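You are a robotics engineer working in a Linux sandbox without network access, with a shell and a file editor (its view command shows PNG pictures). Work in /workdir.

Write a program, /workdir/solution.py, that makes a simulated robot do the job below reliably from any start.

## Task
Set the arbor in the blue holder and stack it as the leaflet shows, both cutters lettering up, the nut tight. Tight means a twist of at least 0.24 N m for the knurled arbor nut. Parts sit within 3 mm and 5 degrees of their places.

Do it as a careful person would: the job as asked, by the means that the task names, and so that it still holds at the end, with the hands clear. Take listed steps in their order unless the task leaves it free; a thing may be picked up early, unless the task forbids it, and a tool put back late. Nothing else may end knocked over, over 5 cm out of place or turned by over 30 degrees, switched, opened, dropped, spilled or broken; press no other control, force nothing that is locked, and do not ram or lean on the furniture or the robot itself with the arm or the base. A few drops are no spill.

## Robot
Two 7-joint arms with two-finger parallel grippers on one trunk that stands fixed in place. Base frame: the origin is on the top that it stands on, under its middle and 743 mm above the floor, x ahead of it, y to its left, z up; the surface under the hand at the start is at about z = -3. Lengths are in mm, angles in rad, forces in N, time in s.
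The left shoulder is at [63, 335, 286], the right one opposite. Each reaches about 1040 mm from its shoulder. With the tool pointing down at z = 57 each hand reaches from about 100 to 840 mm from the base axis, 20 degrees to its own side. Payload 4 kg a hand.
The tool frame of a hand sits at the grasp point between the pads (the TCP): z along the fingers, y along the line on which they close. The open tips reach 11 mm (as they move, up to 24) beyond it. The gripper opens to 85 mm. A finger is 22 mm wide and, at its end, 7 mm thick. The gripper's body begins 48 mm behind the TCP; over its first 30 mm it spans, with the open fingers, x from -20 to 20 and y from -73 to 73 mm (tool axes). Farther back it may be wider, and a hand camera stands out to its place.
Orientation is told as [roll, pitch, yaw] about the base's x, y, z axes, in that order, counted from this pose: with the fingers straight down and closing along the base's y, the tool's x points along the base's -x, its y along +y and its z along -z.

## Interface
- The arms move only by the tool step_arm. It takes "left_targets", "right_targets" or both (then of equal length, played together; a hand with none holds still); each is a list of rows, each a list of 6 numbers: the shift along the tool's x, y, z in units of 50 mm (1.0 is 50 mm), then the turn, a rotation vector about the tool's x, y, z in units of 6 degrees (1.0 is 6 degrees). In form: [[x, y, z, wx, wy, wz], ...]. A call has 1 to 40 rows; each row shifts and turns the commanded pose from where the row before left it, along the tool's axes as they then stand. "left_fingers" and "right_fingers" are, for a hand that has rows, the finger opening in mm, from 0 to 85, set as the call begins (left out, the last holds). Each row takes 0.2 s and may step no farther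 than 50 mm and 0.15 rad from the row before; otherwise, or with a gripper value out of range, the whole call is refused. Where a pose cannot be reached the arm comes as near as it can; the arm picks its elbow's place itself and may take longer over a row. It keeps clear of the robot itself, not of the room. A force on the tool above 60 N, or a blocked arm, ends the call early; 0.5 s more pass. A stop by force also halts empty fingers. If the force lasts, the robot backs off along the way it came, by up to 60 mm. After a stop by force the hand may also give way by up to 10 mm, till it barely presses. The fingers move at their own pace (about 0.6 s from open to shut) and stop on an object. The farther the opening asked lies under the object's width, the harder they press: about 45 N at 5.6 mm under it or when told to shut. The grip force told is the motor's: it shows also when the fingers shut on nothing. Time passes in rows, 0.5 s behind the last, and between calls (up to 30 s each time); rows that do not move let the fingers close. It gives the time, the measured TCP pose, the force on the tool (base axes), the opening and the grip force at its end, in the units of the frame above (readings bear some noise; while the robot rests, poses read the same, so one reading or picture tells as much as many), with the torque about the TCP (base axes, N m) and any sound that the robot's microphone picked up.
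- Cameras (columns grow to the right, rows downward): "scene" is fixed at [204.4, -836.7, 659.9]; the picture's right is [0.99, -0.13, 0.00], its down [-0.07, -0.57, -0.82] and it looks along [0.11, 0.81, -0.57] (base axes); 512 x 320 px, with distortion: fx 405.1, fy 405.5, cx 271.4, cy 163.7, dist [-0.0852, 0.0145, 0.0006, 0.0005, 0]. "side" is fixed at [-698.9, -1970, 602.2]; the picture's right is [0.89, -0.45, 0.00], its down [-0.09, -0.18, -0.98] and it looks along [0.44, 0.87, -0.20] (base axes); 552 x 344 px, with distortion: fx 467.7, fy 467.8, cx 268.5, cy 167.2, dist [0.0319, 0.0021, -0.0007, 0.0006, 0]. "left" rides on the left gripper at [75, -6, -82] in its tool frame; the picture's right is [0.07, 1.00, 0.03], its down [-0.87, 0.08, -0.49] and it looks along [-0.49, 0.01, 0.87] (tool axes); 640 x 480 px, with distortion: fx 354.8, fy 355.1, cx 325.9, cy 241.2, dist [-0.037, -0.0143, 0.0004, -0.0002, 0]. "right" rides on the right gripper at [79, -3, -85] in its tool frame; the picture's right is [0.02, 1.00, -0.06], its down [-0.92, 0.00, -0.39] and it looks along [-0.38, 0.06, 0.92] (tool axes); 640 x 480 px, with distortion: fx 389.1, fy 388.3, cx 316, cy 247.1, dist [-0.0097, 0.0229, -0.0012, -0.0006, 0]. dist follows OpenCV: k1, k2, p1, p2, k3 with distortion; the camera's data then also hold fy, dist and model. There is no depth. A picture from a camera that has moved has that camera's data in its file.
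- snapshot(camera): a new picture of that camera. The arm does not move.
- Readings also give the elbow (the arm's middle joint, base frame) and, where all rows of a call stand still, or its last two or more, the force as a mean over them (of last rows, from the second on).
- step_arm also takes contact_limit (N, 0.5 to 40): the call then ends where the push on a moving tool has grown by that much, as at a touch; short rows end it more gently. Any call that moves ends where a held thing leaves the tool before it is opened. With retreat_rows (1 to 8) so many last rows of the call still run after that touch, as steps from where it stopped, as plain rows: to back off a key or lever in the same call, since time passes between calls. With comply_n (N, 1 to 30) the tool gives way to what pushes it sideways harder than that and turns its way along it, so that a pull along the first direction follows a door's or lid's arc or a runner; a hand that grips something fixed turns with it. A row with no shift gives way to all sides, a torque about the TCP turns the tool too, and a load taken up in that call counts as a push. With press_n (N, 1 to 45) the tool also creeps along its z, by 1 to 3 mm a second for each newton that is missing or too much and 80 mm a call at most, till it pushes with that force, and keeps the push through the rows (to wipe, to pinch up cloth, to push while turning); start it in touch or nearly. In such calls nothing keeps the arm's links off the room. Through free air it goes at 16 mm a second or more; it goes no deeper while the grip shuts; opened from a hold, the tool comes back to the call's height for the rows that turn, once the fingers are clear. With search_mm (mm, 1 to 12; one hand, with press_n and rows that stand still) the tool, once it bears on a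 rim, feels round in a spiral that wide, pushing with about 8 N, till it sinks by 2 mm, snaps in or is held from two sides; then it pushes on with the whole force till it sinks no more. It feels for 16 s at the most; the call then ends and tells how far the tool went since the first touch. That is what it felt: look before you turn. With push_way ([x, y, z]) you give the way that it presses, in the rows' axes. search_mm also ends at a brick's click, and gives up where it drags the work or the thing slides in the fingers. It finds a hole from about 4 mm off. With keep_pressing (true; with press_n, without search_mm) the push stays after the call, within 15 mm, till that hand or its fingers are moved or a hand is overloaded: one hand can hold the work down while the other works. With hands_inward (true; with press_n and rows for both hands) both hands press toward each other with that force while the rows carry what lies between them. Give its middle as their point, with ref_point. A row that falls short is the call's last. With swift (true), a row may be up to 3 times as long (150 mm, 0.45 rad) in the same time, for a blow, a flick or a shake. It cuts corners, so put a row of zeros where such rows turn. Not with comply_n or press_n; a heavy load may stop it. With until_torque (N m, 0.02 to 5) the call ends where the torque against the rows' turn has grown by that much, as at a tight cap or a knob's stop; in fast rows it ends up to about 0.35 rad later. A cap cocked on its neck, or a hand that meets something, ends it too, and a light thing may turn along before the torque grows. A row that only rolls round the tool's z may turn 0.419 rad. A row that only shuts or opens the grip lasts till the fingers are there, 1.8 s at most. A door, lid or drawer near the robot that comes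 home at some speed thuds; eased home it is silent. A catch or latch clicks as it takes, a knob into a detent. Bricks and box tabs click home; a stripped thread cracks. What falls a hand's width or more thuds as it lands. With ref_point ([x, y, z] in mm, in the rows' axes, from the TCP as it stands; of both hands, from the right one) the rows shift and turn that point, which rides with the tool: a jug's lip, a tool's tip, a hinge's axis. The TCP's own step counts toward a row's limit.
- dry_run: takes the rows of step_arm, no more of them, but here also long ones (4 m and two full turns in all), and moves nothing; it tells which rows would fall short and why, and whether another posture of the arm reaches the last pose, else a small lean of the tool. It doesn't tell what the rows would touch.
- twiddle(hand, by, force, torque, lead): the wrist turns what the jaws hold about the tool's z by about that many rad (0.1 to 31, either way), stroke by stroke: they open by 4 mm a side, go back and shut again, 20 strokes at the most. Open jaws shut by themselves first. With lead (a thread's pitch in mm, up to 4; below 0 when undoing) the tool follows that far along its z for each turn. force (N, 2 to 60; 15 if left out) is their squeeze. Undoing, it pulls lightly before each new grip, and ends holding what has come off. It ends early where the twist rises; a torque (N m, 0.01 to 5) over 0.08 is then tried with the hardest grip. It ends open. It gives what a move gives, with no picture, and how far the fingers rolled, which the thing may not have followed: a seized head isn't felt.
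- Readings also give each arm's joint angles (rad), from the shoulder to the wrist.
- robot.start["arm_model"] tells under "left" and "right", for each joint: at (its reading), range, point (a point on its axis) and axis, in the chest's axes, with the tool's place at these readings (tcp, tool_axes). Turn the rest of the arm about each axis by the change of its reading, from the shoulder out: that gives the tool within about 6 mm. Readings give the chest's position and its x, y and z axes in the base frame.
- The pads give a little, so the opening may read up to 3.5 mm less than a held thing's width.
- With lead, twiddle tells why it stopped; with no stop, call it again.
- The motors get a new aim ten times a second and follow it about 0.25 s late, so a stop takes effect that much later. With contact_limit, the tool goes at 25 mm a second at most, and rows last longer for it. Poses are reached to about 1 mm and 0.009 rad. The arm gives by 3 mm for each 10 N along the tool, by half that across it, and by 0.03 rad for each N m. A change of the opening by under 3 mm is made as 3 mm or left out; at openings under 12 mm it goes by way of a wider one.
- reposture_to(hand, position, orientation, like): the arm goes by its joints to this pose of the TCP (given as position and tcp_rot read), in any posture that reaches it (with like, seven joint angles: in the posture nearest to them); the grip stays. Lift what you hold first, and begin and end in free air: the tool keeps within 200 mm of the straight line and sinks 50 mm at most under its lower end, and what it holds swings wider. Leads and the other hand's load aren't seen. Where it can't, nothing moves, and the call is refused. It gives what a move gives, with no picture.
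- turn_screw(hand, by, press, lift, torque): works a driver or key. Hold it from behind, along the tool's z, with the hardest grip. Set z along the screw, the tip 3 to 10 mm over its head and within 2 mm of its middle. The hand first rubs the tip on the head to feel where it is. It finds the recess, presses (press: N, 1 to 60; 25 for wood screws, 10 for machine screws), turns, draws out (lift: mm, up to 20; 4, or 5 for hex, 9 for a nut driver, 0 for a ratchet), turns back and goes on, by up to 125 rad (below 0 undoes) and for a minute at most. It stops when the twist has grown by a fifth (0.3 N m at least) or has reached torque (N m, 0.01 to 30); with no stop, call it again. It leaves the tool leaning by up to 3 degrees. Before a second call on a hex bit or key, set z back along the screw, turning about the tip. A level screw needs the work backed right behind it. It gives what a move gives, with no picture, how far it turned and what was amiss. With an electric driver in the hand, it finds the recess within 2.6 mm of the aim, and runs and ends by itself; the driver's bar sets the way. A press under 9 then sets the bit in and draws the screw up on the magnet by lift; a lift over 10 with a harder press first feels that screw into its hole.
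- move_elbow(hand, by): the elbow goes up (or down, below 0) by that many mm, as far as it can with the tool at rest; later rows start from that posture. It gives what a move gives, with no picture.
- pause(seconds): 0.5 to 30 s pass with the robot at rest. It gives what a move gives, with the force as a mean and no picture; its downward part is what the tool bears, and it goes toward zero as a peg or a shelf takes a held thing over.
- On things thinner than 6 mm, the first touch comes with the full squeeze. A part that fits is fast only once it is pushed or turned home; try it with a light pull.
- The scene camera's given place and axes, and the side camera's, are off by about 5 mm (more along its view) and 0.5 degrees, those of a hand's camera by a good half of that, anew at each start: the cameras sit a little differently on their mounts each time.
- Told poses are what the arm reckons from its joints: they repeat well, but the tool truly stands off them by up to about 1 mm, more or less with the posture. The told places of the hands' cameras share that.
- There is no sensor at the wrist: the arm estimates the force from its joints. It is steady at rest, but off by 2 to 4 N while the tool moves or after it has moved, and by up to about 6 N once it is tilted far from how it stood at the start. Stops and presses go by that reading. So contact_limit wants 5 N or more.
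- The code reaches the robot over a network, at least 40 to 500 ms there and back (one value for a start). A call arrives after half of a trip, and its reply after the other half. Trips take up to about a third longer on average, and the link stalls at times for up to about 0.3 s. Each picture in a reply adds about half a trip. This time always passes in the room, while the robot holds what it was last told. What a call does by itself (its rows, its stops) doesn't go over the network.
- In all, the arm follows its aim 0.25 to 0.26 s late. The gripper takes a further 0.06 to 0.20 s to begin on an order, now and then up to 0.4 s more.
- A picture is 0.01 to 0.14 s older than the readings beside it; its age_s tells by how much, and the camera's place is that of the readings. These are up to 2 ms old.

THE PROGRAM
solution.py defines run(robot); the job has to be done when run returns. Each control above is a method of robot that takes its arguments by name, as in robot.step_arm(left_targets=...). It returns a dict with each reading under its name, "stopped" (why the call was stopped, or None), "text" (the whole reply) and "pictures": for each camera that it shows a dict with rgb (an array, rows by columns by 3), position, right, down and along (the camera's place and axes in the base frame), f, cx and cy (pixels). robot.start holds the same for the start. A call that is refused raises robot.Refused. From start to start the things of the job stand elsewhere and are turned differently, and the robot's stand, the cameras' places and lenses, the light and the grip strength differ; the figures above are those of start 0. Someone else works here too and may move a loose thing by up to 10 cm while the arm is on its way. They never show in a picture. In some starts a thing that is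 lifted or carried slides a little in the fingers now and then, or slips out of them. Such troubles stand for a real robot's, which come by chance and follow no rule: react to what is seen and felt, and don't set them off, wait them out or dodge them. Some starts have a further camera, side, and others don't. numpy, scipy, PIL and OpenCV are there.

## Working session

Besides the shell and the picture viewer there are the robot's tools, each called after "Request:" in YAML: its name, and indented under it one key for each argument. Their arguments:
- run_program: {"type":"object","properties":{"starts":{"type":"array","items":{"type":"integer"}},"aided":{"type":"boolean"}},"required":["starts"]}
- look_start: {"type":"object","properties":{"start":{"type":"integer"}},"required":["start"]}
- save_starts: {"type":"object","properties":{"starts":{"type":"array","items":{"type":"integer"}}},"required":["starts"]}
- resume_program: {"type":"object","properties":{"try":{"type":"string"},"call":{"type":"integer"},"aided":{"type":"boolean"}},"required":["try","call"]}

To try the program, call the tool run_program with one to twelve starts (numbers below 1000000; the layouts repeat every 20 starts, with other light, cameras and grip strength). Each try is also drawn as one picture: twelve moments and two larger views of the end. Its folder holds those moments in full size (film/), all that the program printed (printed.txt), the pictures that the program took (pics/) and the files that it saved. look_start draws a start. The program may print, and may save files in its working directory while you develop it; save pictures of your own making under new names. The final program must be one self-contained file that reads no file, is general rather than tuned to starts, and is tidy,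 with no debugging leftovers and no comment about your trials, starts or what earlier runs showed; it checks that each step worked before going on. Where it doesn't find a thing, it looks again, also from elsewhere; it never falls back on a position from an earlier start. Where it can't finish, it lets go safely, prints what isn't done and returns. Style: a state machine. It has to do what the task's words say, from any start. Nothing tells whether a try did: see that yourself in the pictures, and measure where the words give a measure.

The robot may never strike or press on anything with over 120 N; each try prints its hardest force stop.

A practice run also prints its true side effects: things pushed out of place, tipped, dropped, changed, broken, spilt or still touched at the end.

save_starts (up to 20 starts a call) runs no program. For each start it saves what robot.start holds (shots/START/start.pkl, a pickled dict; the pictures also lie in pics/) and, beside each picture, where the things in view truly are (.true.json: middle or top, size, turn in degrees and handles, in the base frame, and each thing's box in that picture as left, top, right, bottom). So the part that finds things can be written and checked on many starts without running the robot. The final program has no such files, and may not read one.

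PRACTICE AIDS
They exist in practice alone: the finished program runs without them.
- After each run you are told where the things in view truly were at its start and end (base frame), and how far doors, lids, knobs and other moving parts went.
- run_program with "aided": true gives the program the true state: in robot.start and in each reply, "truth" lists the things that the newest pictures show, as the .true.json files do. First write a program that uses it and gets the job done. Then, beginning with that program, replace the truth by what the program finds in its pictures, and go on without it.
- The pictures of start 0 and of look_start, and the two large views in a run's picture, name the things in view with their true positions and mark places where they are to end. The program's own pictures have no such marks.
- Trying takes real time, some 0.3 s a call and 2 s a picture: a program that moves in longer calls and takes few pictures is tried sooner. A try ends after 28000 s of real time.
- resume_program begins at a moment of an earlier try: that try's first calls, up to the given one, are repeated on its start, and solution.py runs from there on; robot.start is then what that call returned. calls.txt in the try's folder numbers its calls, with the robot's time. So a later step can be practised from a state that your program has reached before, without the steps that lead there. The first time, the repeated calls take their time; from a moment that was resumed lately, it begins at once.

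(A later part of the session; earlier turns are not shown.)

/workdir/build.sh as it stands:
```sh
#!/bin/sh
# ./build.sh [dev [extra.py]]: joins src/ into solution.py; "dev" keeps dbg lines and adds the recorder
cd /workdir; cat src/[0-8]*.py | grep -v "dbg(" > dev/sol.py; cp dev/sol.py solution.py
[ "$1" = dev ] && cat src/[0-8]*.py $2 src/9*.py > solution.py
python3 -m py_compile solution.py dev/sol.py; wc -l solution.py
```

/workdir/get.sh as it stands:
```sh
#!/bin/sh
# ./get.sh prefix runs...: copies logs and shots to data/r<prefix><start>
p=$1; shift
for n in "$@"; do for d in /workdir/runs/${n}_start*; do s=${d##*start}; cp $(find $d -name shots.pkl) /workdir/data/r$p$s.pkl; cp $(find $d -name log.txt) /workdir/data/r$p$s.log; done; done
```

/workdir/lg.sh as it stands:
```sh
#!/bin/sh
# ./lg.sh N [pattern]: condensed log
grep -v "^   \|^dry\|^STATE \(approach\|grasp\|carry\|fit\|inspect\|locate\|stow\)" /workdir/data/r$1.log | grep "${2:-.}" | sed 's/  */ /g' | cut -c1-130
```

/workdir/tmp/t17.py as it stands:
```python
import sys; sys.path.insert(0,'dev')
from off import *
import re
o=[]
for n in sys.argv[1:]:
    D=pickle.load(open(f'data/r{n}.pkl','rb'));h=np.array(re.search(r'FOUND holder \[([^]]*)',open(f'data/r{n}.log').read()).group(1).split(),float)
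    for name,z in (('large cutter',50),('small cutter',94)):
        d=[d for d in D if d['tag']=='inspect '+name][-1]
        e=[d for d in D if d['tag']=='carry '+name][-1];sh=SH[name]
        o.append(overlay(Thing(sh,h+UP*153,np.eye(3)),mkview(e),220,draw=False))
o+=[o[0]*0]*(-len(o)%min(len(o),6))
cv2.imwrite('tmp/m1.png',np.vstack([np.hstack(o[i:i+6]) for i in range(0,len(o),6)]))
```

Request:
run_program:
  starts: [107,108,109,111,115,116]

```text
start 107: the program ran to its end; ended at 970 s after 340 calls; force stops 0; side effects: none; picture: runs/037_start107/film.png
truly, at the start (base frame, mm): stub arbor middle [218.0, 12.0, 96.0], turned 55.0 degrees; short collar middle [417.0, -30.0, -3.0], turned 179.0 degrees; large slab cutter middle [457.0, -115.0, 3.0], turned 66.0 degrees; long collar middle [217.0, 145.0, 0.0], turned -100.0 degrees; small slab cutter middle [307.0, -109.0, 1.0], turned -153.0 degrees; running bush middle [331.0, -182.0, -2.0], turned 28.0 degrees; knurled arbor nut middle [178.0, -186.0, -1.0], turned -143.0 degrees; leaflet middle [652.0, -20.0, 117.0], turned -96.0 degrees; micrometer case middle [607.0, -436.0, 6.0], turned -136.0 degrees; arbor block middle [363.0, 148.0, 18.0], turned -89.0 degrees
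truly, at the end (base frame, mm): stub arbor middle [331.0, -1.0, 24.0], turned 84.0 degrees; short collar middle [331.0, -1.0, 35.0], turned 84.0 degrees; large slab cutter middle [331.0, -1.0, 53.0], turned 81.0 degrees; long collar middle [331.0, -1.0, 75.0], turned 84.0 degrees; small slab cutter middle [331.0, -1.0, 95.0], turned 84.0 degrees; running bush middle [331.0, -1.0, 112.0], turned 114.0 degrees; knurled arbor nut middle [331.0, -1.0, 127.0], turned 14.0 degrees
grasp: the left hand has lost what it held
park: the right hand has lost what it held
The arbor is stacked and its nut is tight.
real 982 pics 102

start 108: the program ran to its end; ended at 1394 s after 539 calls; force stops 0; side effects: none; picture: runs/037_start108/film.png
truly, at the start (base frame, mm): stub arbor middle [354.0, -2.0, 104.0], turned -67.0 degrees; short collar middle [254.0, 35.0, 5.0], turned -30.0 degrees; large slab cutter middle [84.0, -90.0, 12.0], turned 20.0 degrees; long collar middle [461.0, 290.0, 9.0], turned 51.0 degrees; small slab cutter middle [185.0, 114.0, 9.0], turned 32.0 degrees; running bush middle [255.0, -61.0, 6.0], turned -9.0 degrees; knurled arbor nut middle [322.0, 413.0, 8.0], turned 85.0 degrees; leaflet middle [509.0, -89.0, 134.0], turned -135.0 degrees; arbor block middle [451.0, 188.0, 26.0], turned -134.0 degrees
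truly, at the end (base frame, mm): stub arbor middle [294.0, 75.0, 32.0], turned -134.0 degrees; large slab cutter middle [294.0, 75.0, 62.0], turned -135.0 degrees; long collar middle [294.0, 75.0, 84.0], turned -134.0 degrees; small slab cutter middle [294.0, 75.0, 103.0], turned -134.0 degrees; running bush middle [294.0, 75.0, 120.0], turned -139.0 degrees; knurled arbor nut middle [294.0, 75.0, 136.0], turned -91.0 degrees
carry: the left hand has lost what it held
grasp: the left hand has lost what it held
The arbor is stacked and its nut is tight.
real 1409 pics 161

start 109: the program ran to its end; ended at 772 s after 274 calls; force stops 0; side effects: none; picture: runs/037_start109/film.png
truly, at the start (base frame, mm): stub arbor middle [110.0, 34.0, 97.0], turned -153.0 degrees; short collar middle [358.0, -66.0, -2.0], turned 45.0 degrees; large slab cutter middle [217.0, -251.0, 4.0], turned -149.0 degrees; long collar middle [338.0, 98.0, 1.0], turned 156.0 degrees; small slab cutter middle [210.0, 18.0, 2.0], turned 13.0 degrees; running bush middle [361.0, 289.0, -1.0], turned -121.0 degrees; knurled arbor nut middle [187.0, -116.0, 0.0], turned -160.0 degrees; leaflet middle [591.0, -127.0, 120.0], turned -102.0 degrees; arbor block middle [420.0, 163.0, 37.0], turned 52.0 degrees; micrometer case middle [529.0, -535.0, 31.0], turned -77.0 degrees
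truly, at the end (base frame, mm): stub arbor middle [307.0, -12.0, 25.0], turned -99.0 degrees; short collar middle [307.0, -12.0, 36.0], turned -102.0 degrees; large slab cutter middle [307.0, -12.0, 54.0], turned -98.0 degrees; long collar middle [307.0, -12.0, 76.0], turned -98.0 degrees; small slab cutter middle [307.0, -12.0, 95.0], turned -100.0 degrees; running bush middle [307.0, -12.0, 112.0], turned 133.0 degrees; knurled arbor nut middle [307.0, -12.0, 128.0], turned 98.0 degrees
grasp: the left hand has lost what it held
The arbor is stacked and its nut is tight.
real 847 pics 78

start 111: the program ran to its end; ended at 772 s after 258 calls; force stops 0; side effects: none; picture: runs/037_start111/film.png
truly, at the start (base frame, mm): stub arbor middle [113.0, 107.0, 103.0], turned -65.0 degrees; short collar middle [183.0, 282.0, 4.0], turned -46.0 degrees; large slab cutter middle [429.0, -220.0, 10.0], turned -102.0 degrees; long collar middle [329.0, 112.0, 7.0], turned 124.0 degrees; small slab cutter middle [282.0, 154.0, 8.0], turned 67.0 degrees; running bush middle [409.0, 178.0, 5.0], turned 85.0 degrees; knurled arbor nut middle [365.0, -113.0, 6.0], turned -62.0 degrees; leaflet middle [646.0, 118.0, 140.0], turned -80.0 degrees; arbor block middle [412.0, 272.0, 25.0], turned -68.0 degrees; micrometer case middle [677.0, -322.0, 12.0], turned -96.0 degrees
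truly, at the end (base frame, mm): stub arbor middle [356.0, 62.0, 31.0], turned -86.0 degrees; short collar middle [356.0, 62.0, 42.0], turned -87.0 degrees; large slab cutter middle [355.0, 62.0, 60.0], turned -87.0 degrees; long collar middle [356.0, 62.0, 82.0], turned -87.0 degrees; small slab cutter middle [356.0, 62.0, 102.0], turned -87.0 degrees; running bush middle [356.0, 62.0, 119.0], turned -3.0 degrees; knurled arbor nut middle [356.0, 62.0, 134.0], turned -155.0 degrees
grasp: the short collar is not where it was
The arbor is stacked and its nut is tight.
real 863 pics 77

start 115: the program ran to its end; ended at 749 s after 252 calls; force stops 0; side effects: none; picture: runs/037_start115/film.png
truly, at the start (base frame, mm): stub arbor middle [174.0, -12.0, 104.0], turned -176.0 degrees; short collar middle [471.0, 88.0, 5.0], turned 54.0 degrees; large slab cutter middle [355.0, -179.0, 11.0], turned 91.0 degrees; long collar middle [475.0, 168.0, 8.0], turned 39.0 degrees; small slab cutter middle [307.0, 173.0, 9.0], turned 160.0 degrees; running bush middle [466.0, -105.0, 6.0], turned 42.0 degrees; knurled arbor nut middle [278.0, 102.0, 7.0], turned -74.0 degrees; arbor block middle [372.0, 281.0, 26.0], turned -134.0 degrees; leaflet middle [644.0, 99.0, 133.0], turned -91.0 degrees
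truly, at the end (base frame, mm): stub arbor middle [354.0, 64.0, 32.0], turned -90.0 degrees; short collar middle [354.0, 64.0, 42.0], turned -91.0 degrees; large slab cutter middle [354.0, 64.0, 61.0], turned -89.0 degrees; long collar middle [354.0, 64.0, 83.0], turned -91.0 degrees; small slab cutter middle [354.0, 64.0, 102.0], turned -90.0 degrees; running bush middle [354.0, 64.0, 119.0], turned 67.0 degrees; knurled arbor nut middle [354.0, 64.0, 135.0], turned -58.0 degrees
grasp: the short collar is not where it was
The arbor is stacked and its nut is tight.
real 860 pics 77

start 116: the program ran to its end; ended at 704 s after 213 calls; force stops 0; side effects: none; picture: runs/037_start116/film.png
truly, at the start (base frame, mm): stub arbor middle [411.0, -20.0, 97.0], turned -48.0 degrees; short collar middle [159.0, -164.0, -2.0], turned -85.0 degrees; large slab cutter middle [369.0, 292.0, 4.0], turned 166.0 degrees; long collar middle [219.0, 27.0, 1.0], turned -25.0 degrees; small slab cutter middle [319.0, -166.0, 2.0], turned 147.0 degrees; running bush middle [351.0, 96.0, -1.0], turned 69.0 degrees; knurled arbor nut middle [217.0, -110.0, 0.0], turned -108.0 degrees; leaflet middle [567.0, -117.0, 120.0], turned -128.0 degrees; arbor block middle [470.0, 172.0, 19.0], turned -165.0 degrees
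truly, at the end (base frame, mm): stub arbor middle [291.0, 32.0, 25.0], turned -132.0 degrees; short collar middle [291.0, 33.0, 36.0], turned -128.0 degrees; large slab cutter middle [292.0, 32.0, 54.0], turned -132.0 degrees; long collar middle [292.0, 32.0, 76.0], turned -133.0 degrees; small slab cutter middle [292.0, 33.0, 96.0], turned -132.0 degrees; running bush middle [291.0, 33.0, 113.0], turned -60.0 degrees; knurled arbor nut middle [291.0, 32.0, 128.0], turned 173.0 degrees
The arbor is stacked and its nut is tight.
real 780 pics 55
```

```bash
cd /workdir; ./get.sh e 037; for s in 107 108 109; do echo == $s; ./lg.sh e$s "choose\|GRIP\|TROUBLE\|SEARCH\|PARK\|UPEND" | awk '/^SEARCH/{if(n++>=1)next;print;next}{n=0;print}' | grep -v "^STATE choose $" | grep -B2 -A2 "TROUBLE\|SEARCH\|PARK" | cut -c1-90; done; grep -c "^FIT" data/re1*.log
```

```text
== 107
STATE choose nut
GRIP left 0 [ 179.21 -186.54 16.33 2.92 0. ] 60.0 straight
TROUBLE the left hand has lost what it held
STATE choose nut
GRIP right 62 [ 144.02 -177.06 18.8 1.02 -0.4 ] 60.0 via the bench
TROUBLE the right hand has lost what it held
STATE choose nut
GRIP right 0 [218.94 129.89 16.33 2.79 0. ] 60.0 straight
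== 108
STATE choose short collar
GRIP left 32 [251.11 30.16 29.04 4.05 -0.3 ] 54.0 via the bench
PARK [-0.3 -0.55 -0.25]
STATE choose short collar
GRIP left 7 [329.99 270.01 26.87 3.88 -0. ] 54.0 straight
STATE choose large cutter
GRIP left 19 [ 84.81 -90.84 29.51 4.33 0. ] 76.0 straight
TROUBLE the left hand has lost what it held
STATE choose large cutter
GRIP right 36 [102.56 -76.43 29.51 5.65 0. ] 76.0 straight
--
STATE choose nut
GRIP left 4 [321.87 411.19 26.2 -0.03 0. ] 60.0 straight
TROUBLE the left hand has lost what it held
STATE choose nut
GRIP left 59 [308.65 452.36 28.67 0.45 -0.4 ] 60.0 via the bench
PARK [ 0.21 0.55 -0.63]
SEARCH [210.97 -28.77 17.74] [0.78 0.62 0. ] 131 0.34
STATE choose nut
GRIP left 42 [207.06 -31.9 29.7 3.82 -0. ] 60.0 via the bench
PARK [-0.5 -0.2 0.22]
SEARCH [268.87 -60.96 17.8 ] [-0.94 -0.33 0.03] -19 0.35
STATE choose nut
GRIP left 19 [256.79 -65.26 28.63 -2.8 -0.37] 60.0 via the bench
PARK [-0.15 0.02 -0.16]
STATE choose nut
GRIP right 3 [419.98 60.03 26.23 2.28 -0. ] 60.0 straight
== 109
STATE choose long collar
GRIP left 0 [339.68 97.02 18.18 3.54 0. ] 54.0 straight
TROUBLE the left hand has lost what it held
STATE choose long collar
GRIP right 0 [317.9 110.3 18.18 5.87 0. ] 54.0 straight
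data/re107.log:7
data/re108.log:7
data/re109.log:9
data/re111.log:7
data/re115.log:7
data/re116.log:7
```

Request:
run_program:
  starts: [101,102,103,104,105,106]

```text
start 101: the program ran to its end; ended at 657 s after 206 calls; force stops 0; side effects: none; picture: runs/038_start101/film.png
truly, at the start (base frame, mm): stub arbor middle [382.0, 52.0, 102.0], turned 88.0 degrees; short collar middle [206.0, 367.0, 3.0], turned 107.0 degrees; large slab cutter middle [232.0, -283.0, 10.0], turned 48.0 degrees; long collar middle [204.0, 21.0, 7.0], turned 159.0 degrees; small slab cutter middle [4.0, -106.0, 7.0], turned 129.0 degrees; running bush middle [304.0, -41.0, 4.0], turned 45.0 degrees; knurled arbor nut middle [217.0, 152.0, 6.0], turned -172.0 degrees; leaflet middle [555.0, 64.0, 132.0], turned -89.0 degrees; arbor block middle [360.0, 173.0, 24.0], turned -39.0 degrees; micrometer case middle [542.0, -418.0, 13.0], turned -64.0 degrees
truly, at the end (base frame, mm): stub arbor middle [287.0, 41.0, 30.0], turned -99.0 degrees; short collar middle [287.0, 40.0, 41.0], turned -98.0 degrees; large slab cutter middle [287.0, 40.0, 60.0], turned -101.0 degrees; long collar middle [288.0, 41.0, 82.0], turned -100.0 degrees; small slab cutter middle [288.0, 40.0, 101.0], turned -98.0 degrees; running bush middle [287.0, 40.0, 118.0], turned 60.0 degrees; knurled arbor nut middle [287.0, 41.0, 133.0], turned 69.0 degrees
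The arbor is stacked and its nut is tight.
real 759 pics 55

start 102: the program ran to its end; ended at 1193 s after 467 calls; force stops 0; side effects: none; picture: runs/038_start102/film.png
truly, at the start (base frame, mm): stub arbor middle [223.0, 62.0, 96.0], turned -144.0 degrees; short collar middle [109.0, 58.0, -3.0], turned 144.0 degrees; large slab cutter middle [382.0, -50.0, 3.0], turned -12.0 degrees; long collar middle [218.0, 286.0, 0.0], turned -58.0 degrees; small slab cutter middle [401.0, 63.0, 1.0], turned 101.0 degrees; running bush middle [272.0, 176.0, -2.0], turned 94.0 degrees; knurled arbor nut middle [254.0, -83.0, -1.0], turned -18.0 degrees; leaflet middle [585.0, 146.0, 134.0], turned -92.0 degrees; arbor block middle [397.0, 281.0, 36.0], turned 124.0 degrees; micrometer case middle [636.0, -300.0, 6.0], turned -104.0 degrees
truly, at the end (base frame, mm): stub arbor middle [323.0, 121.0, 24.0], turned -92.0 degrees; short collar middle [323.0, 122.0, 35.0], turned -93.0 degrees; large slab cutter middle [323.0, 121.0, 53.0], turned -90.0 degrees; long collar middle [323.0, 122.0, 75.0], turned -90.0 degrees; small slab cutter middle [323.0, 122.0, 94.0], turned -92.0 degrees; running bush middle [323.0, 121.0, 111.0], turned -67.0 degrees; knurled arbor nut middle [323.0, 121.0, 127.0], turned -124.0 degrees
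grasp: the short collar is not where it was
grasp: the left hand has lost what it held
grasp: the left hand has lost what it held
grasp: the right hand has lost what it held
The arbor is stacked and its nut is tight.
real 1221 pics 146

start 103: the program ran to its end; ended at 749 s after 214 calls; force stops 0; side effects: none; picture: runs/038_start103/film.png
truly, at the start (base frame, mm): stub arbor middle [210.0, 243.0, 98.0], turned -169.0 degrees; short collar middle [327.0, -77.0, -1.0], turned -156.0 degrees; large slab cutter middle [266.0, -266.0, 6.0], turned -112.0 degrees; long collar middle [123.0, -172.0, 3.0], turned -152.0 degrees; small slab cutter middle [18.0, 148.0, 3.0], turned 136.0 degrees; running bush middle [364.0, -252.0, 0.0], turned 93.0 degrees; knurled arbor nut middle [192.0, -185.0, 2.0], turned 159.0 degrees; leaflet middle [513.0, -104.0, 128.0], turned -91.0 degrees; arbor block middle [306.0, 123.0, 20.0], turned -133.0 degrees; micrometer case middle [540.0, -561.0, 9.0], turned 42.0 degrees; anti-seize paste tin middle [531.0, 384.0, 27.0], turned -49.0 degrees
truly, at the end (base frame, mm): stub arbor middle [227.0, -78.0, 26.0], turned -89.0 degrees; short collar middle [227.0, -78.0, 37.0], turned -87.0 degrees; large slab cutter middle [227.0, -78.0, 56.0], turned -89.0 degrees; long collar middle [227.0, -78.0, 78.0], turned -86.0 degrees; small slab cutter middle [227.0, -78.0, 97.0], turned -89.0 degrees; running bush middle [227.0, -78.0, 114.0], turned -1.0 degrees; knurled arbor nut middle [227.0, -78.0, 130.0], turned 61.0 degrees
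The arbor is stacked and its nut is tight.
real 782 pics 55

start 104: the program ran to its end; ended at 808 s after 265 calls; force stops 0; side effects: none; picture: runs/038_start104/film.png
truly, at the start (base frame, mm): stub arbor middle [457.0, 27.0, 104.0], turned -172.0 degrees; short collar middle [332.0, -86.0, 5.0], turned 49.0 degrees; large slab cutter middle [433.0, -136.0, 12.0], turned -6.0 degrees; long collar middle [97.0, -32.0, 9.0], turned -142.0 degrees; small slab cutter middle [192.0, -106.0, 9.0], turned -32.0 degrees; running bush middle [155.0, 111.0, 6.0], turned 1.0 degrees; knurled arbor nut middle [183.0, -234.0, 8.0], turned 106.0 degrees; micrometer case middle [471.0, -505.0, 14.0], turned -91.0 degrees; arbor block middle [426.0, 163.0, 44.0], turned 97.0 degrees; leaflet middle [582.0, -105.0, 134.0], turned -103.0 degrees
truly, at the end (base frame, mm): stub arbor middle [286.0, -36.0, 32.0], turned 76.0 degrees; short collar middle [286.0, -36.0, 43.0], turned 75.0 degrees; large slab cutter middle [287.0, -36.0, 62.0], turned 75.0 degrees; long collar middle [287.0, -36.0, 84.0], turned 78.0 degrees; small slab cutter middle [286.0, -36.0, 103.0], turned 75.0 degrees; running bush middle [286.0, -36.0, 120.0], turned 77.0 degrees; knurled arbor nut middle [286.0, -36.0, 136.0], turned 173.0 degrees
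grasp: the right hand has lost what it held
The arbor is stacked and its nut is tight.
real 864 pics 79

start 105: the program ran to its end; ended at 600 s after 191 calls; force stops 0; side effects: none; picture: runs/038_start105/film.png
truly, at the start (base frame, mm): stub arbor middle [284.0, 186.0, 104.0], turned 35.0 degrees; short collar middle [305.0, -97.0, 5.0], turned 39.0 degrees; large slab cutter middle [411.0, -39.0, 12.0], turned 36.0 degrees; long collar middle [195.0, -44.0, 9.0], turned 87.0 degrees; small slab cutter middle [475.0, 101.0, 9.0], turned 111.0 degrees; running bush middle [548.0, 130.0, 6.0], turned -41.0 degrees; knurled arbor nut middle [202.0, 69.0, 8.0], turned -27.0 degrees; arbor block middle [384.0, 350.0, 26.0], turned -61.0 degrees; leaflet middle [692.0, 179.0, 126.0], turned -96.0 degrees
truly, at the end (base frame, mm): stub arbor middle [365.0, 109.0, 32.0], turned 83.0 degrees; short collar middle [365.0, 109.0, 43.0], turned 85.0 degrees; large slab cutter middle [365.0, 109.0, 62.0], turned 84.0 degrees; long collar middle [365.0, 109.0, 84.0], turned 83.0 degrees; small slab cutter middle [365.0, 109.0, 103.0], turned 83.0 degrees; running bush middle [365.0, 109.0, 120.0], turned -35.0 degrees; knurled arbor nut middle [365.0, 109.0, 136.0], turned 49.0 degrees
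The arbor is stacked and its nut is tight.
real 700 pics 55

start 106: the program ran to its end; ended at 1027 s after 401 calls; force stops 0; side effects: none; picture: runs/038_start106/film.png
truly, at the start (base frame, mm): stub arbor middle [356.0, -76.0, 97.0], turned -81.0 degrees; short collar middle [317.0, -29.0, -2.0], turned -46.0 degrees; large slab cutter middle [229.0, -92.0, 5.0], turned -53.0 degrees; long collar middle [306.0, 61.0, 2.0], turned 141.0 degrees; small slab cutter middle [143.0, 87.0, 2.0], turned -156.0 degrees; running bush middle [32.0, 114.0, -1.0], turned -121.0 degrees; knurled arbor nut middle [308.0, 205.0, 1.0], turned -51.0 degrees; leaflet middle [477.0, -159.0, 116.0], turned -133.0 degrees; arbor block middle [449.0, 149.0, 37.0], turned -165.0 degrees
truly, at the end (base frame, mm): stub arbor middle [240.0, 36.0, 25.0], turned -133.0 degrees; large slab cutter middle [240.0, 36.0, 55.0], turned -131.0 degrees; long collar middle [240.0, 36.0, 77.0], turned -132.0 degrees; small slab cutter middle [240.0, 36.0, 96.0], turned -132.0 degrees; running bush middle [240.0, 36.0, 113.0], turned 108.0 degrees; knurled arbor nut middle [240.0, 36.0, 129.0], turned 168.0 degrees
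grasp: the left hand has lost what it held
grasp: the right hand has lost what it held
park: the left hand has lost what it held
The arbor is stacked and its nut is tight.
real 1104 pics 126
```

```bash
cd /workdir; ./get.sh e 038; for s in 102 104 106; do echo == $s; ./lg.sh e$s "choose\|GRIP\|TROUBLE\|SEARCH\|PARK\|UPEND" | awk '/^SEARCH/{if(n++>=1)next;print;next}{n=0;print}' | grep -v "^STATE choose $" | grep -B2 -A2 "TROUBLE\|SEARCH\|PARK" | cut -c1-80; done; grep -c "^FIT" data/re10[1-6].log; export OMP_NUM_THREADS=1 OPENBLAS_NUM_THREADS=1; sed -i "s/('small cutter',94))/('small cutter',94),('nut',0))/" tmp/t17.py; python3 tmp/t17.py e102 e104 e106 e107 e108 e109
```

```text
== 102
STATE choose short collar
GRIP right 20 [110.96 63.37 19.78 7.52 -0.3 ] 54.0 straight
TROUBLE the short collar is not where it was
STATE choose short collar
GRIP right 66 [119.25 -6.73 19.78 6.09 -0.3 ] 54.0 straight
--
STATE choose small cutter
GRIP left 5 [400.76 63.09 16.8 3.43 0. ] 66.0 straight
TROUBLE the left hand has lost what it held
SEARCH [410.82 94.07 1.48] [0. 0. 1.] 109 0.38
STATE choose small cutter
GRIP left 6 [410.82 94.07 16.8 3.78 0. ] 66.0 straight
TROUBLE the left hand has lost what it held
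STATE choose small cutter
GRIP right 27 [419.25 103.71 16.8 5.46 0. ] 66.0 straight
STATE choose running bush
GRIP right 11 [268.8 180.34 19.17 2.25 -0.3 ] 60.0 straight
TROUBLE the right hand has lost what it held
STATE choose running bush
GRIP right 12 [266.12 177.14 19.17 2.68 -0.3 ] 60.0 straight
== 104
STATE choose arbor
GRIP right 1 [457.06 27.25 183.22 -0.29 0. ] 42.0 straight
TROUBLE the right hand has lost what it held
STATE choose arbor
GRIP left 0 [458.84 28.73 183.22 0.22 0. ] 42.0 straight
== 106
STATE choose large cutter
GRIP left 2 [228.88 -91.56 20.89 -0.93 0. ] 76.0 straight
TROUBLE the left hand has lost what it held
STATE choose large cutter
GRIP right 4 [222.71 -81.78 20.89 0.56 0. ] 76.0 straight
STATE choose long collar
GRIP right 13 [306.28 61.31 18.21 6.23 0. ] 54.0 straight
TROUBLE the right hand has lost what it held
SEARCH [248.29 226.46 6.16] [0.97 0.24 0.01] 103 0.45
STATE choose long collar
GRIP left 21 [260.23 229.36 20.63 0.24 -0.4 ] 54.0 via the bench
TROUBLE the left hand has lost what it held
STATE choose long collar
GRIP right 3 [426.02 33.56 18.21 6.69 0. ] 54.0 straight
data/re101.log:9
data/re102.log:11
data/re103.log:8
data/re104.log:7
data/re105.log:7
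data/re106.log:10
```

View /workdir/tmp/m1.png

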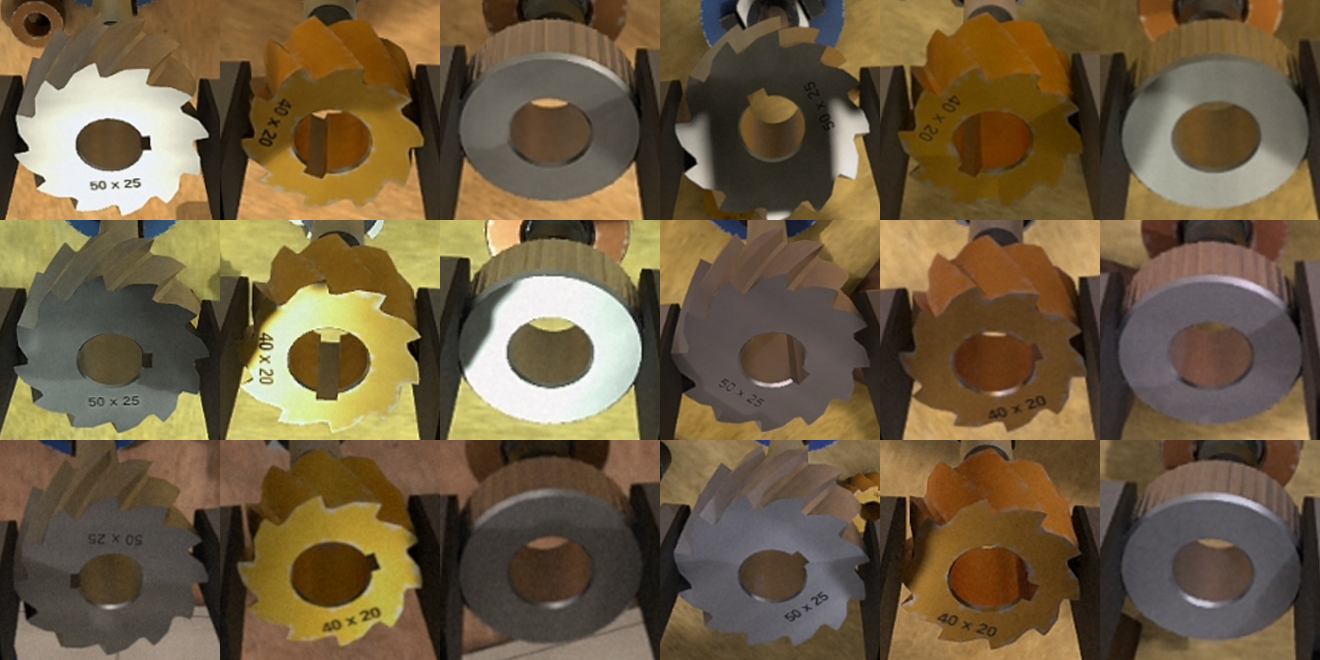

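```bash
cd /workdir && ./build.sh && grep -c "dbg\|pickle\|open(" solution.py; grep -n "#" solution.py | cut -c1-150 | sed 's/^\([0-9]*\):.*#/\1 #/' ; sed -n '/^class Job/,/# ---- helpers/p' solution.py; md5sum solution.py
```

```text
1619 solution.py
0
68 # ---------------------------------------------------------------- the things of the job
112 # (bottom, top, inner radius, outer radius)
113 # what hides its edges
145 # its diameter and height
162 # how far the arbor's foot lies under the bench's top once it is seated
176 # in the leaflet's order, from the flange up
259 # ---------------------------------------------------------------- pictures
275 # of a thing's edge points, every so-manyth is looked up
382 # ---------------------------------------------------------------- finding things
385 # the least score of a thing that is really there
386 # a score that ends the search for a better fit
687 # and how many headings
709 # ---------------------------------------------------------------- the arms
710 # A pose of a hand is [x, y, z, heading, tilt]: the heading is that of the camera's side,
711 # and a tilt above 0 leans the hand so that the camera comes over the fingers.
876 # wrist x, wrist y, height of the TCP, heading in degrees, tilt
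883 # ---------------------------------------------------------------- keeping clear of things
918 # behind the robot
1021 # ---------------------------------------------------------------- choosing a grip
1022 # The slant of a grip is the tilt that the hand has when what it holds stands upright.
1026 # a toppled arbor is carried by its centre of gravity, and raised by its spindle
1027 # these suit the stacking
1028 # these take a ring that lies, leans or is upside down
1029 # beyond it the camera or the wrist would meet the bench
1062 # the pads must not come on the key's edge
1176 # it is turned about the tool's axis
1227 # ---------------------------------------------------------------- the job
1229 # setbacks with one part before the job is given up
1230 # turns that are tried where a part catches
1231 # N; a harder one would slide the part in the fingers
1232 # N m, well over the 0.24 that counts as tight
1251 # the arm that is out of its rest
1253 # what the fingers hold, in the tool's frame
1254 # the load as the hand's camera last showed it
1255 # pictures of the loose things as they now stand
1256 # where a search for the next part begins
1257 # grips on the next part that ended in trouble
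1276 # ---- helpers
1368 # within the cameras' errors, so the mean is best
1402 # ---- states
1559 # well on its way, where it may slide home by itself
class Job:
    """A state machine: each state is a method that returns the next one.

    The work begins with stow -> survey -> locate, and ends with finish. Each part goes through
    choose -> approach -> grasp -> carry -> fit [-> tighten] -> inspect.
    A part that does not stand plainly on the bench takes locate -> search -> choose.
    One that has to be righted or taken anew takes grasp [-> upend] -> park.
    Any trouble leads to recover and a new survey; trouble that does not end leads to let_go.
    """

    def __init__(self, robot):
        self.robot = robot
        self.arms = [Arm(robot, hand) for hand in ("left", "right")]
        self.room = Room(self.arms)
        self.things = self.room.things
        self.todo = [ARBOR] + RINGS
        self.arm = None  # the arm that is out of its rest
        self.grip = None
        self.load = None  # what the fingers hold, in the tool's frame
        self.sighted = None  # the load as the hand's camera last showed it
        self.views = []  # pictures of the loose things as they now stand
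        self.lost_at = np.zeros(3)  # where a search for the next part begins
        self.fumbled = []  # grips on the next part that ended in trouble
        self.setbacks = 0

    def run(self):
        state = self.stow
        while state:
            try:
                state = state()
            except (Trouble, self.robot.Refused) as trouble:
                print(f"{state.__name__}: {trouble}")
                self.setbacks += 1
                if state == self.let_go:
                    break
                state = self.recover if self.setbacks < PATIENCE + 3 else self.let_go
        if self.todo:
            print("Not done, still to be fitted:", ", ".join(shape.name for shape in self.todo))
        else:
            print("The arbor is stacked and its nut is tight.")

    # ---- helpers
f7b4529cfe85e2aa85940ecd15d44d1a  solution.py
```

Request:
run_program:
  starts: [210,212,213,214,217,218]

```text
start 210: the program ran to its end; ended at 644 s after 211 calls; force stops 0; side effects: none; picture: runs/039_start210/film.png
truly, at the start (base frame, mm): stub arbor middle [78.0, 124.0, 100.0], turned -65.0 degrees; short collar middle [341.0, 158.0, 1.0], turned -83.0 degrees; large slab cutter middle [426.0, -24.0, 7.0], turned -34.0 degrees; long collar middle [215.0, 25.0, 4.0], turned -133.0 degrees; small slab cutter middle [386.0, 79.0, 5.0], turned -54.0 degrees; running bush middle [123.0, -15.0, 2.0], turned 35.0 degrees; knurled arbor nut middle [250.0, 148.0, 3.0], turned 90.0 degrees; leaflet middle [569.0, 157.0, 121.0], turned -84.0 degrees; arbor block middle [307.0, 253.0, 40.0], turned -138.0 degrees; anti-seize paste tin middle [510.0, 561.0, 23.0], turned -51.0 degrees
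truly, at the end (base frame, mm): stub arbor middle [277.0, 78.0, 28.0], turned -81.0 degrees; short collar middle [277.0, 78.0, 38.0], turned -83.0 degrees; large slab cutter middle [277.0, 78.0, 57.0], turned -81.0 degrees; long collar middle [277.0, 78.0, 79.0], turned -80.0 degrees; small slab cutter middle [277.0, 78.0, 98.0], turned -82.0 degrees; running bush middle [277.0, 78.0, 115.0], turned 9.0 degrees; knurled arbor nut middle [277.0, 78.0, 131.0], turned 2.0 degrees
The arbor is stacked and its nut is tight.

start 212: the program ran to its end; ended at 1510 s after 621 calls; force stops 0; side effects: none; picture: runs/039_start212/film.png
truly, at the start (base frame, mm): stub arbor middle [361.0, 9.0, 101.0], turned -19.0 degrees; short collar middle [242.0, -128.0, 2.0], turned 124.0 degrees; large slab cutter middle [413.0, 75.0, 9.0], turned 87.0 degrees; long collar middle [263.0, 99.0, 6.0], turned 10.0 degrees; small slab cutter middle [173.0, -45.0, 6.0], turned -171.0 degrees; running bush middle [403.0, -74.0, 3.0], turned -77.0 degrees; knurled arbor nut middle [446.0, 153.0, 5.0], turned -88.0 degrees; arbor block middle [414.0, 307.0, 23.0], turned -140.0 degrees; leaflet middle [611.0, -17.0, 139.0], turned -103.0 degrees; micrometer case middle [510.0, -377.0, 10.0], turned -95.0 degrees; anti-seize paste tin middle [716.0, 399.0, 29.0], turned -78.0 degrees
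truly, at the end (base frame, mm): stub arbor middle [325.0, 92.0, 29.0], turned 76.0 degrees; short collar middle [325.0, 92.0, 40.0], turned 78.0 degrees; large slab cutter middle [325.0, 92.0, 59.0], turned 75.0 degrees; long collar middle [325.0, 92.0, 81.0], turned 77.0 degrees; small slab cutter middle [325.0, 92.0, 100.0], turned 76.0 degrees; running bush middle [325.0, 92.0, 117.0], turned 52.0 degrees; knurled arbor nut middle [325.0, 92.0, 133.0], turned 146.0 degrees
carry: the left hand has lost what it held
grasp: the right hand has lost what it held
grasp: the left hand has lost what it held
grasp: the right hand has lost what it held
park: the spot on the bench is not free
park: the left hand has lost what it held
The arbor is stacked and its nut is tight.

start 213: the program ran to its end; ended at 759 s after 267 calls; force stops 0; side effects: none; picture: runs/039_start213/film.png
truly, at the start (base frame, mm): stub arbor middle [198.0, 513.0, 100.0], turned -163.0 degrees; short collar middle [346.0, 19.0, 1.0], turned -97.0 degrees; large slab cutter middle [304.0, 114.0, 7.0], turned -80.0 degrees; long collar middle [177.0, 135.0, 4.0], turned 46.0 degrees; small slab cutter middle [403.0, 91.0, 5.0], turned -112.0 degrees; running bush middle [166.0, 218.0, 2.0], turned -111.0 degrees; knurled arbor nut middle [301.0, 10.0, 3.0], turned 82.0 degrees; anti-seize paste tin middle [451.0, 676.0, 25.0], turned -53.0 degrees; leaflet middle [538.0, 275.0, 137.0], turned -81.0 degrees; arbor block middle [235.0, 422.0, 22.0], turned -54.0 degrees; micrometer case middle [652.0, -182.0, 10.0], turned -102.0 degrees
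truly, at the end (base frame, mm): stub arbor middle [273.0, 196.0, 28.0], turned 103.0 degrees; short collar middle [273.0, 196.0, 38.0], turned 104.0 degrees; large slab cutter middle [273.0, 196.0, 57.0], turned 104.0 degrees; long collar middle [273.0, 196.0, 79.0], turned 103.0 degrees; small slab cutter middle [273.0, 196.0, 98.0], turned 102.0 degrees; running bush middle [273.0, 196.0, 115.0], turned -1.0 degrees; knurled arbor nut middle [273.0, 196.0, 131.0], turned -174.0 degrees
carry: the right hand has lost what it held
The arbor is stacked and its nut is tight.

start 214: the program ran to its end; ended at 652 s after 191 calls; force stops 0; side effects: none; picture: runs/039_start214/film.png
truly, at the start (base frame, mm): stub arbor middle [443.0, 25.0, 98.0], turned -99.0 degrees; short collar middle [303.0, 69.0, -1.0], turned -41.0 degrees; large slab cutter middle [364.0, 80.0, 6.0], turned -124.0 degrees; long collar middle [511.0, 334.0, 3.0], turned -153.0 degrees; small slab cutter middle [239.0, -175.0, 3.0], turned 69.0 degrees; running bush middle [352.0, -124.0, 0.0], turned 138.0 degrees; knurled arbor nut middle [319.0, -16.0, 2.0], turned -8.0 degrees; leaflet middle [649.0, 161.0, 135.0], turned -99.0 degrees; arbor block middle [423.0, 341.0, 38.0], turned -102.0 degrees; micrometer case middle [588.0, -373.0, 8.0], turned -153.0 degrees
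truly, at the end (base frame, mm): stub arbor middle [353.0, 161.0, 26.0], turned 84.0 degrees; short collar middle [353.0, 161.0, 37.0], turned 82.0 degrees; large slab cutter middle [353.0, 161.0, 55.0], turned 83.0 degrees; long collar middle [353.0, 161.0, 77.0], turned 83.0 degrees; small slab cutter middle [353.0, 161.0, 97.0], turned 84.0 degrees; running bush middle [353.0, 161.0, 114.0], turned -134.0 degrees; knurled arbor nut middle [353.0, 161.0, 129.0], turned 66.0 degrees
The arbor is stacked and its nut is tight.

start 217: the program ran to its end; ended at 874 s after 323 calls; force stops 0; side effects: none; picture: runs/039_start217/film.png
truly, at the start (base frame, mm): stub arbor middle [180.0, 244.0, 99.0], turned -80.0 degrees; short collar middle [170.0, 151.0, 0.0], turned 105.0 degrees; large slab cutter middle [109.0, 231.0, 7.0], turned 123.0 degrees; long collar middle [284.0, 246.0, 4.0], turned 21.0 degrees; small slab cutter middle [203.0, -206.0, 4.0], turned 12.0 degrees; running bush middle [248.0, 183.0, 1.0], turned 174.0 degrees; knurled arbor nut middle [285.0, 26.0, 3.0], turned -97.0 degrees; arbor block middle [416.0, 361.0, 21.0], turned -47.0 degrees; leaflet middle [590.0, 263.0, 126.0], turned -103.0 degrees; anti-seize paste tin middle [660.0, 547.0, 24.0], turned -72.0 degrees; micrometer case middle [660.0, -270.0, 10.0], turned -83.0 degrees
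truly, at the end (base frame, mm): stub arbor middle [324.0, 142.0, 27.0], turned 91.0 degrees; short collar middle [324.0, 142.0, 38.0], turned 91.0 degrees; large slab cutter middle [324.0, 141.0, 57.0], turned 93.0 degrees; long collar middle [323.0, 142.0, 79.0], turned 92.0 degrees; small slab cutter middle [324.0, 141.0, 98.0], turned 93.0 degrees; running bush middle [324.0, 142.0, 115.0], turned -38.0 degrees; knurled arbor nut middle [324.0, 142.0, 130.0], turned -13.0 degrees
grasp: the right hand has lost what it held
grasp: the long collar is not where it was
The arbor is stacked and its nut is tight.

start 218: the program ran to its end; ended at 838 s after 274 calls; force stops 0; side effects: none; picture: runs/039_start218/film.png
truly, at the start (base frame, mm): stub arbor middle [264.0, 90.0, 97.0], turned 110.0 degrees; short collar middle [135.0, 15.0, -2.0], turned 21.0 degrees; large slab cutter middle [261.0, -250.0, 5.0], turned 142.0 degrees; long collar middle [184.0, -58.0, 2.0], turned -173.0 degrees; small slab cutter middle [308.0, -113.0, 2.0], turned 43.0 degrees; running bush middle [67.0, 221.0, -1.0], turned -14.0 degrees; knurled arbor nut middle [140.0, -223.0, 1.0], turned -13.0 degrees; leaflet middle [517.0, -62.0, 123.0], turned -106.0 degrees; micrometer case middle [441.0, -465.0, 31.0], turned -161.0 degrees
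truly, at the end (base frame, mm): stub arbor middle [229.0, 6.0, 25.0], turned 75.0 degrees; large slab cutter middle [229.0, 6.0, 54.0], turned 74.0 degrees; long collar middle [229.0, 6.0, 76.0], turned 74.0 degrees; small slab cutter middle [229.0, 7.0, 96.0], turned 76.0 degrees; running bush middle [229.0, 6.0, 113.0], turned 121.0 degrees; knurled arbor nut middle [229.0, 6.0, 128.0], turned 168.0 degrees
grasp: the left hand has lost what it held
The arbor is stacked and its nut is tight.
```

```bash
cd /workdir; d=runs/039_start212; ls $d; ls $d/pics | grep png | wc -l; ls $d/pics | grep png | tr '\n' ' ' | sed 's/.png//g; s/_left/l/g; s/_right/r/g' | cut -c1-1500; echo; head -3 $d/calls.txt | cut -c1-200; grep -n "left the tool" $d/calls.txt | cut -c1-200
```

```text
calls.txt
film
film.png
pics
printed.txt
solution.py
202
000l 000r 000_scene 000_side 010l 012l 014l 017l 020l 022l 025l 027l 030l 032l 042r 044r 046r 049r 052r 054r 057r 059r 062r 064r 070r 075r 078r 081r 088r 098l 103l 105l 109l 114l 117l 123l 125l 131l 138l 147r 152r 154r 160r 164r 175l 180l 182l 186l 191l 194l 200l 202l 214l 216l 218l 220l 222l 224l 226l 228l 230l 233l 240r 243r 245r 247r 249r 251r 253r 255r 257r 259r 265r 268r 270r 281r 283r 285r 287r 290r 292r 294r 296r 298r 300r 308l 310l 312l 314l 316l 318l 320l 322l 324l 326l 333l 337l 339l 345l 350l 353l 357l 359l 370l 372l 374l 376l 378l 380l 382l 384l 386l 389l 396r 398r 400r 402r 404r 406r 408r 411r 413r 415r 421r 426r 429r 439r 441r 443r 445r 447r 449r 451r 453r 456r 458r 465l 467l 469l 471l 473l 475l 477l 479l 482l 484l 493r 499r 501r 503r 509r 515r 520r 530r 532r 534r 536r 538r 540r 542r 544r 546r 548r 556l 558l 560l 562l 564l 566l 568l 570l 572l 574l 579l 584l 586l 588l 598l 600l 602l 604l 606l 608l 610l 612l 615l 617l 624r 626r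 628r 630r 632r 634r 636r 638r 640r 642r 652l 655l 657l 661l 674l 

1 1.4 s step_arm
2 2.9 s step_arm
3 12.2 s reposture_to
```

View /workdir/runs/039_start212/film.png

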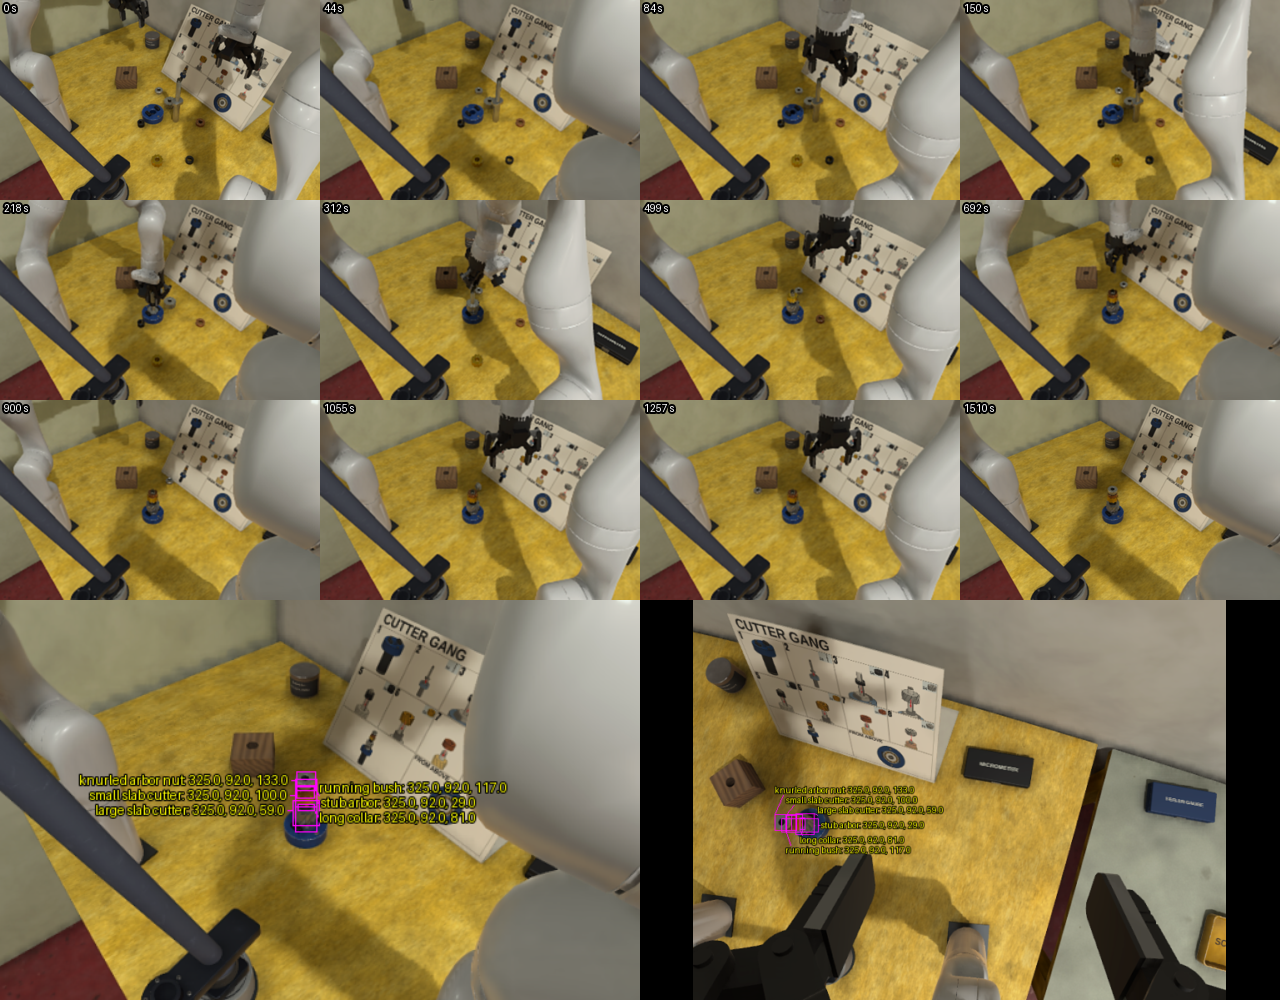

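```bash
cd /workdir && md5sum solution.py && wc -l solution.py && ls
```

```text
f7b4529cfe85e2aa85940ecd15d44d1a  solution.py
1619 solution.py
__pycache__
build.sh
data
dev
get.sh
lg.sh
pics
runs
shots
solution.py
src
src_v1
src_v2a
src_v2b
src_v2c
start0
tmp
```

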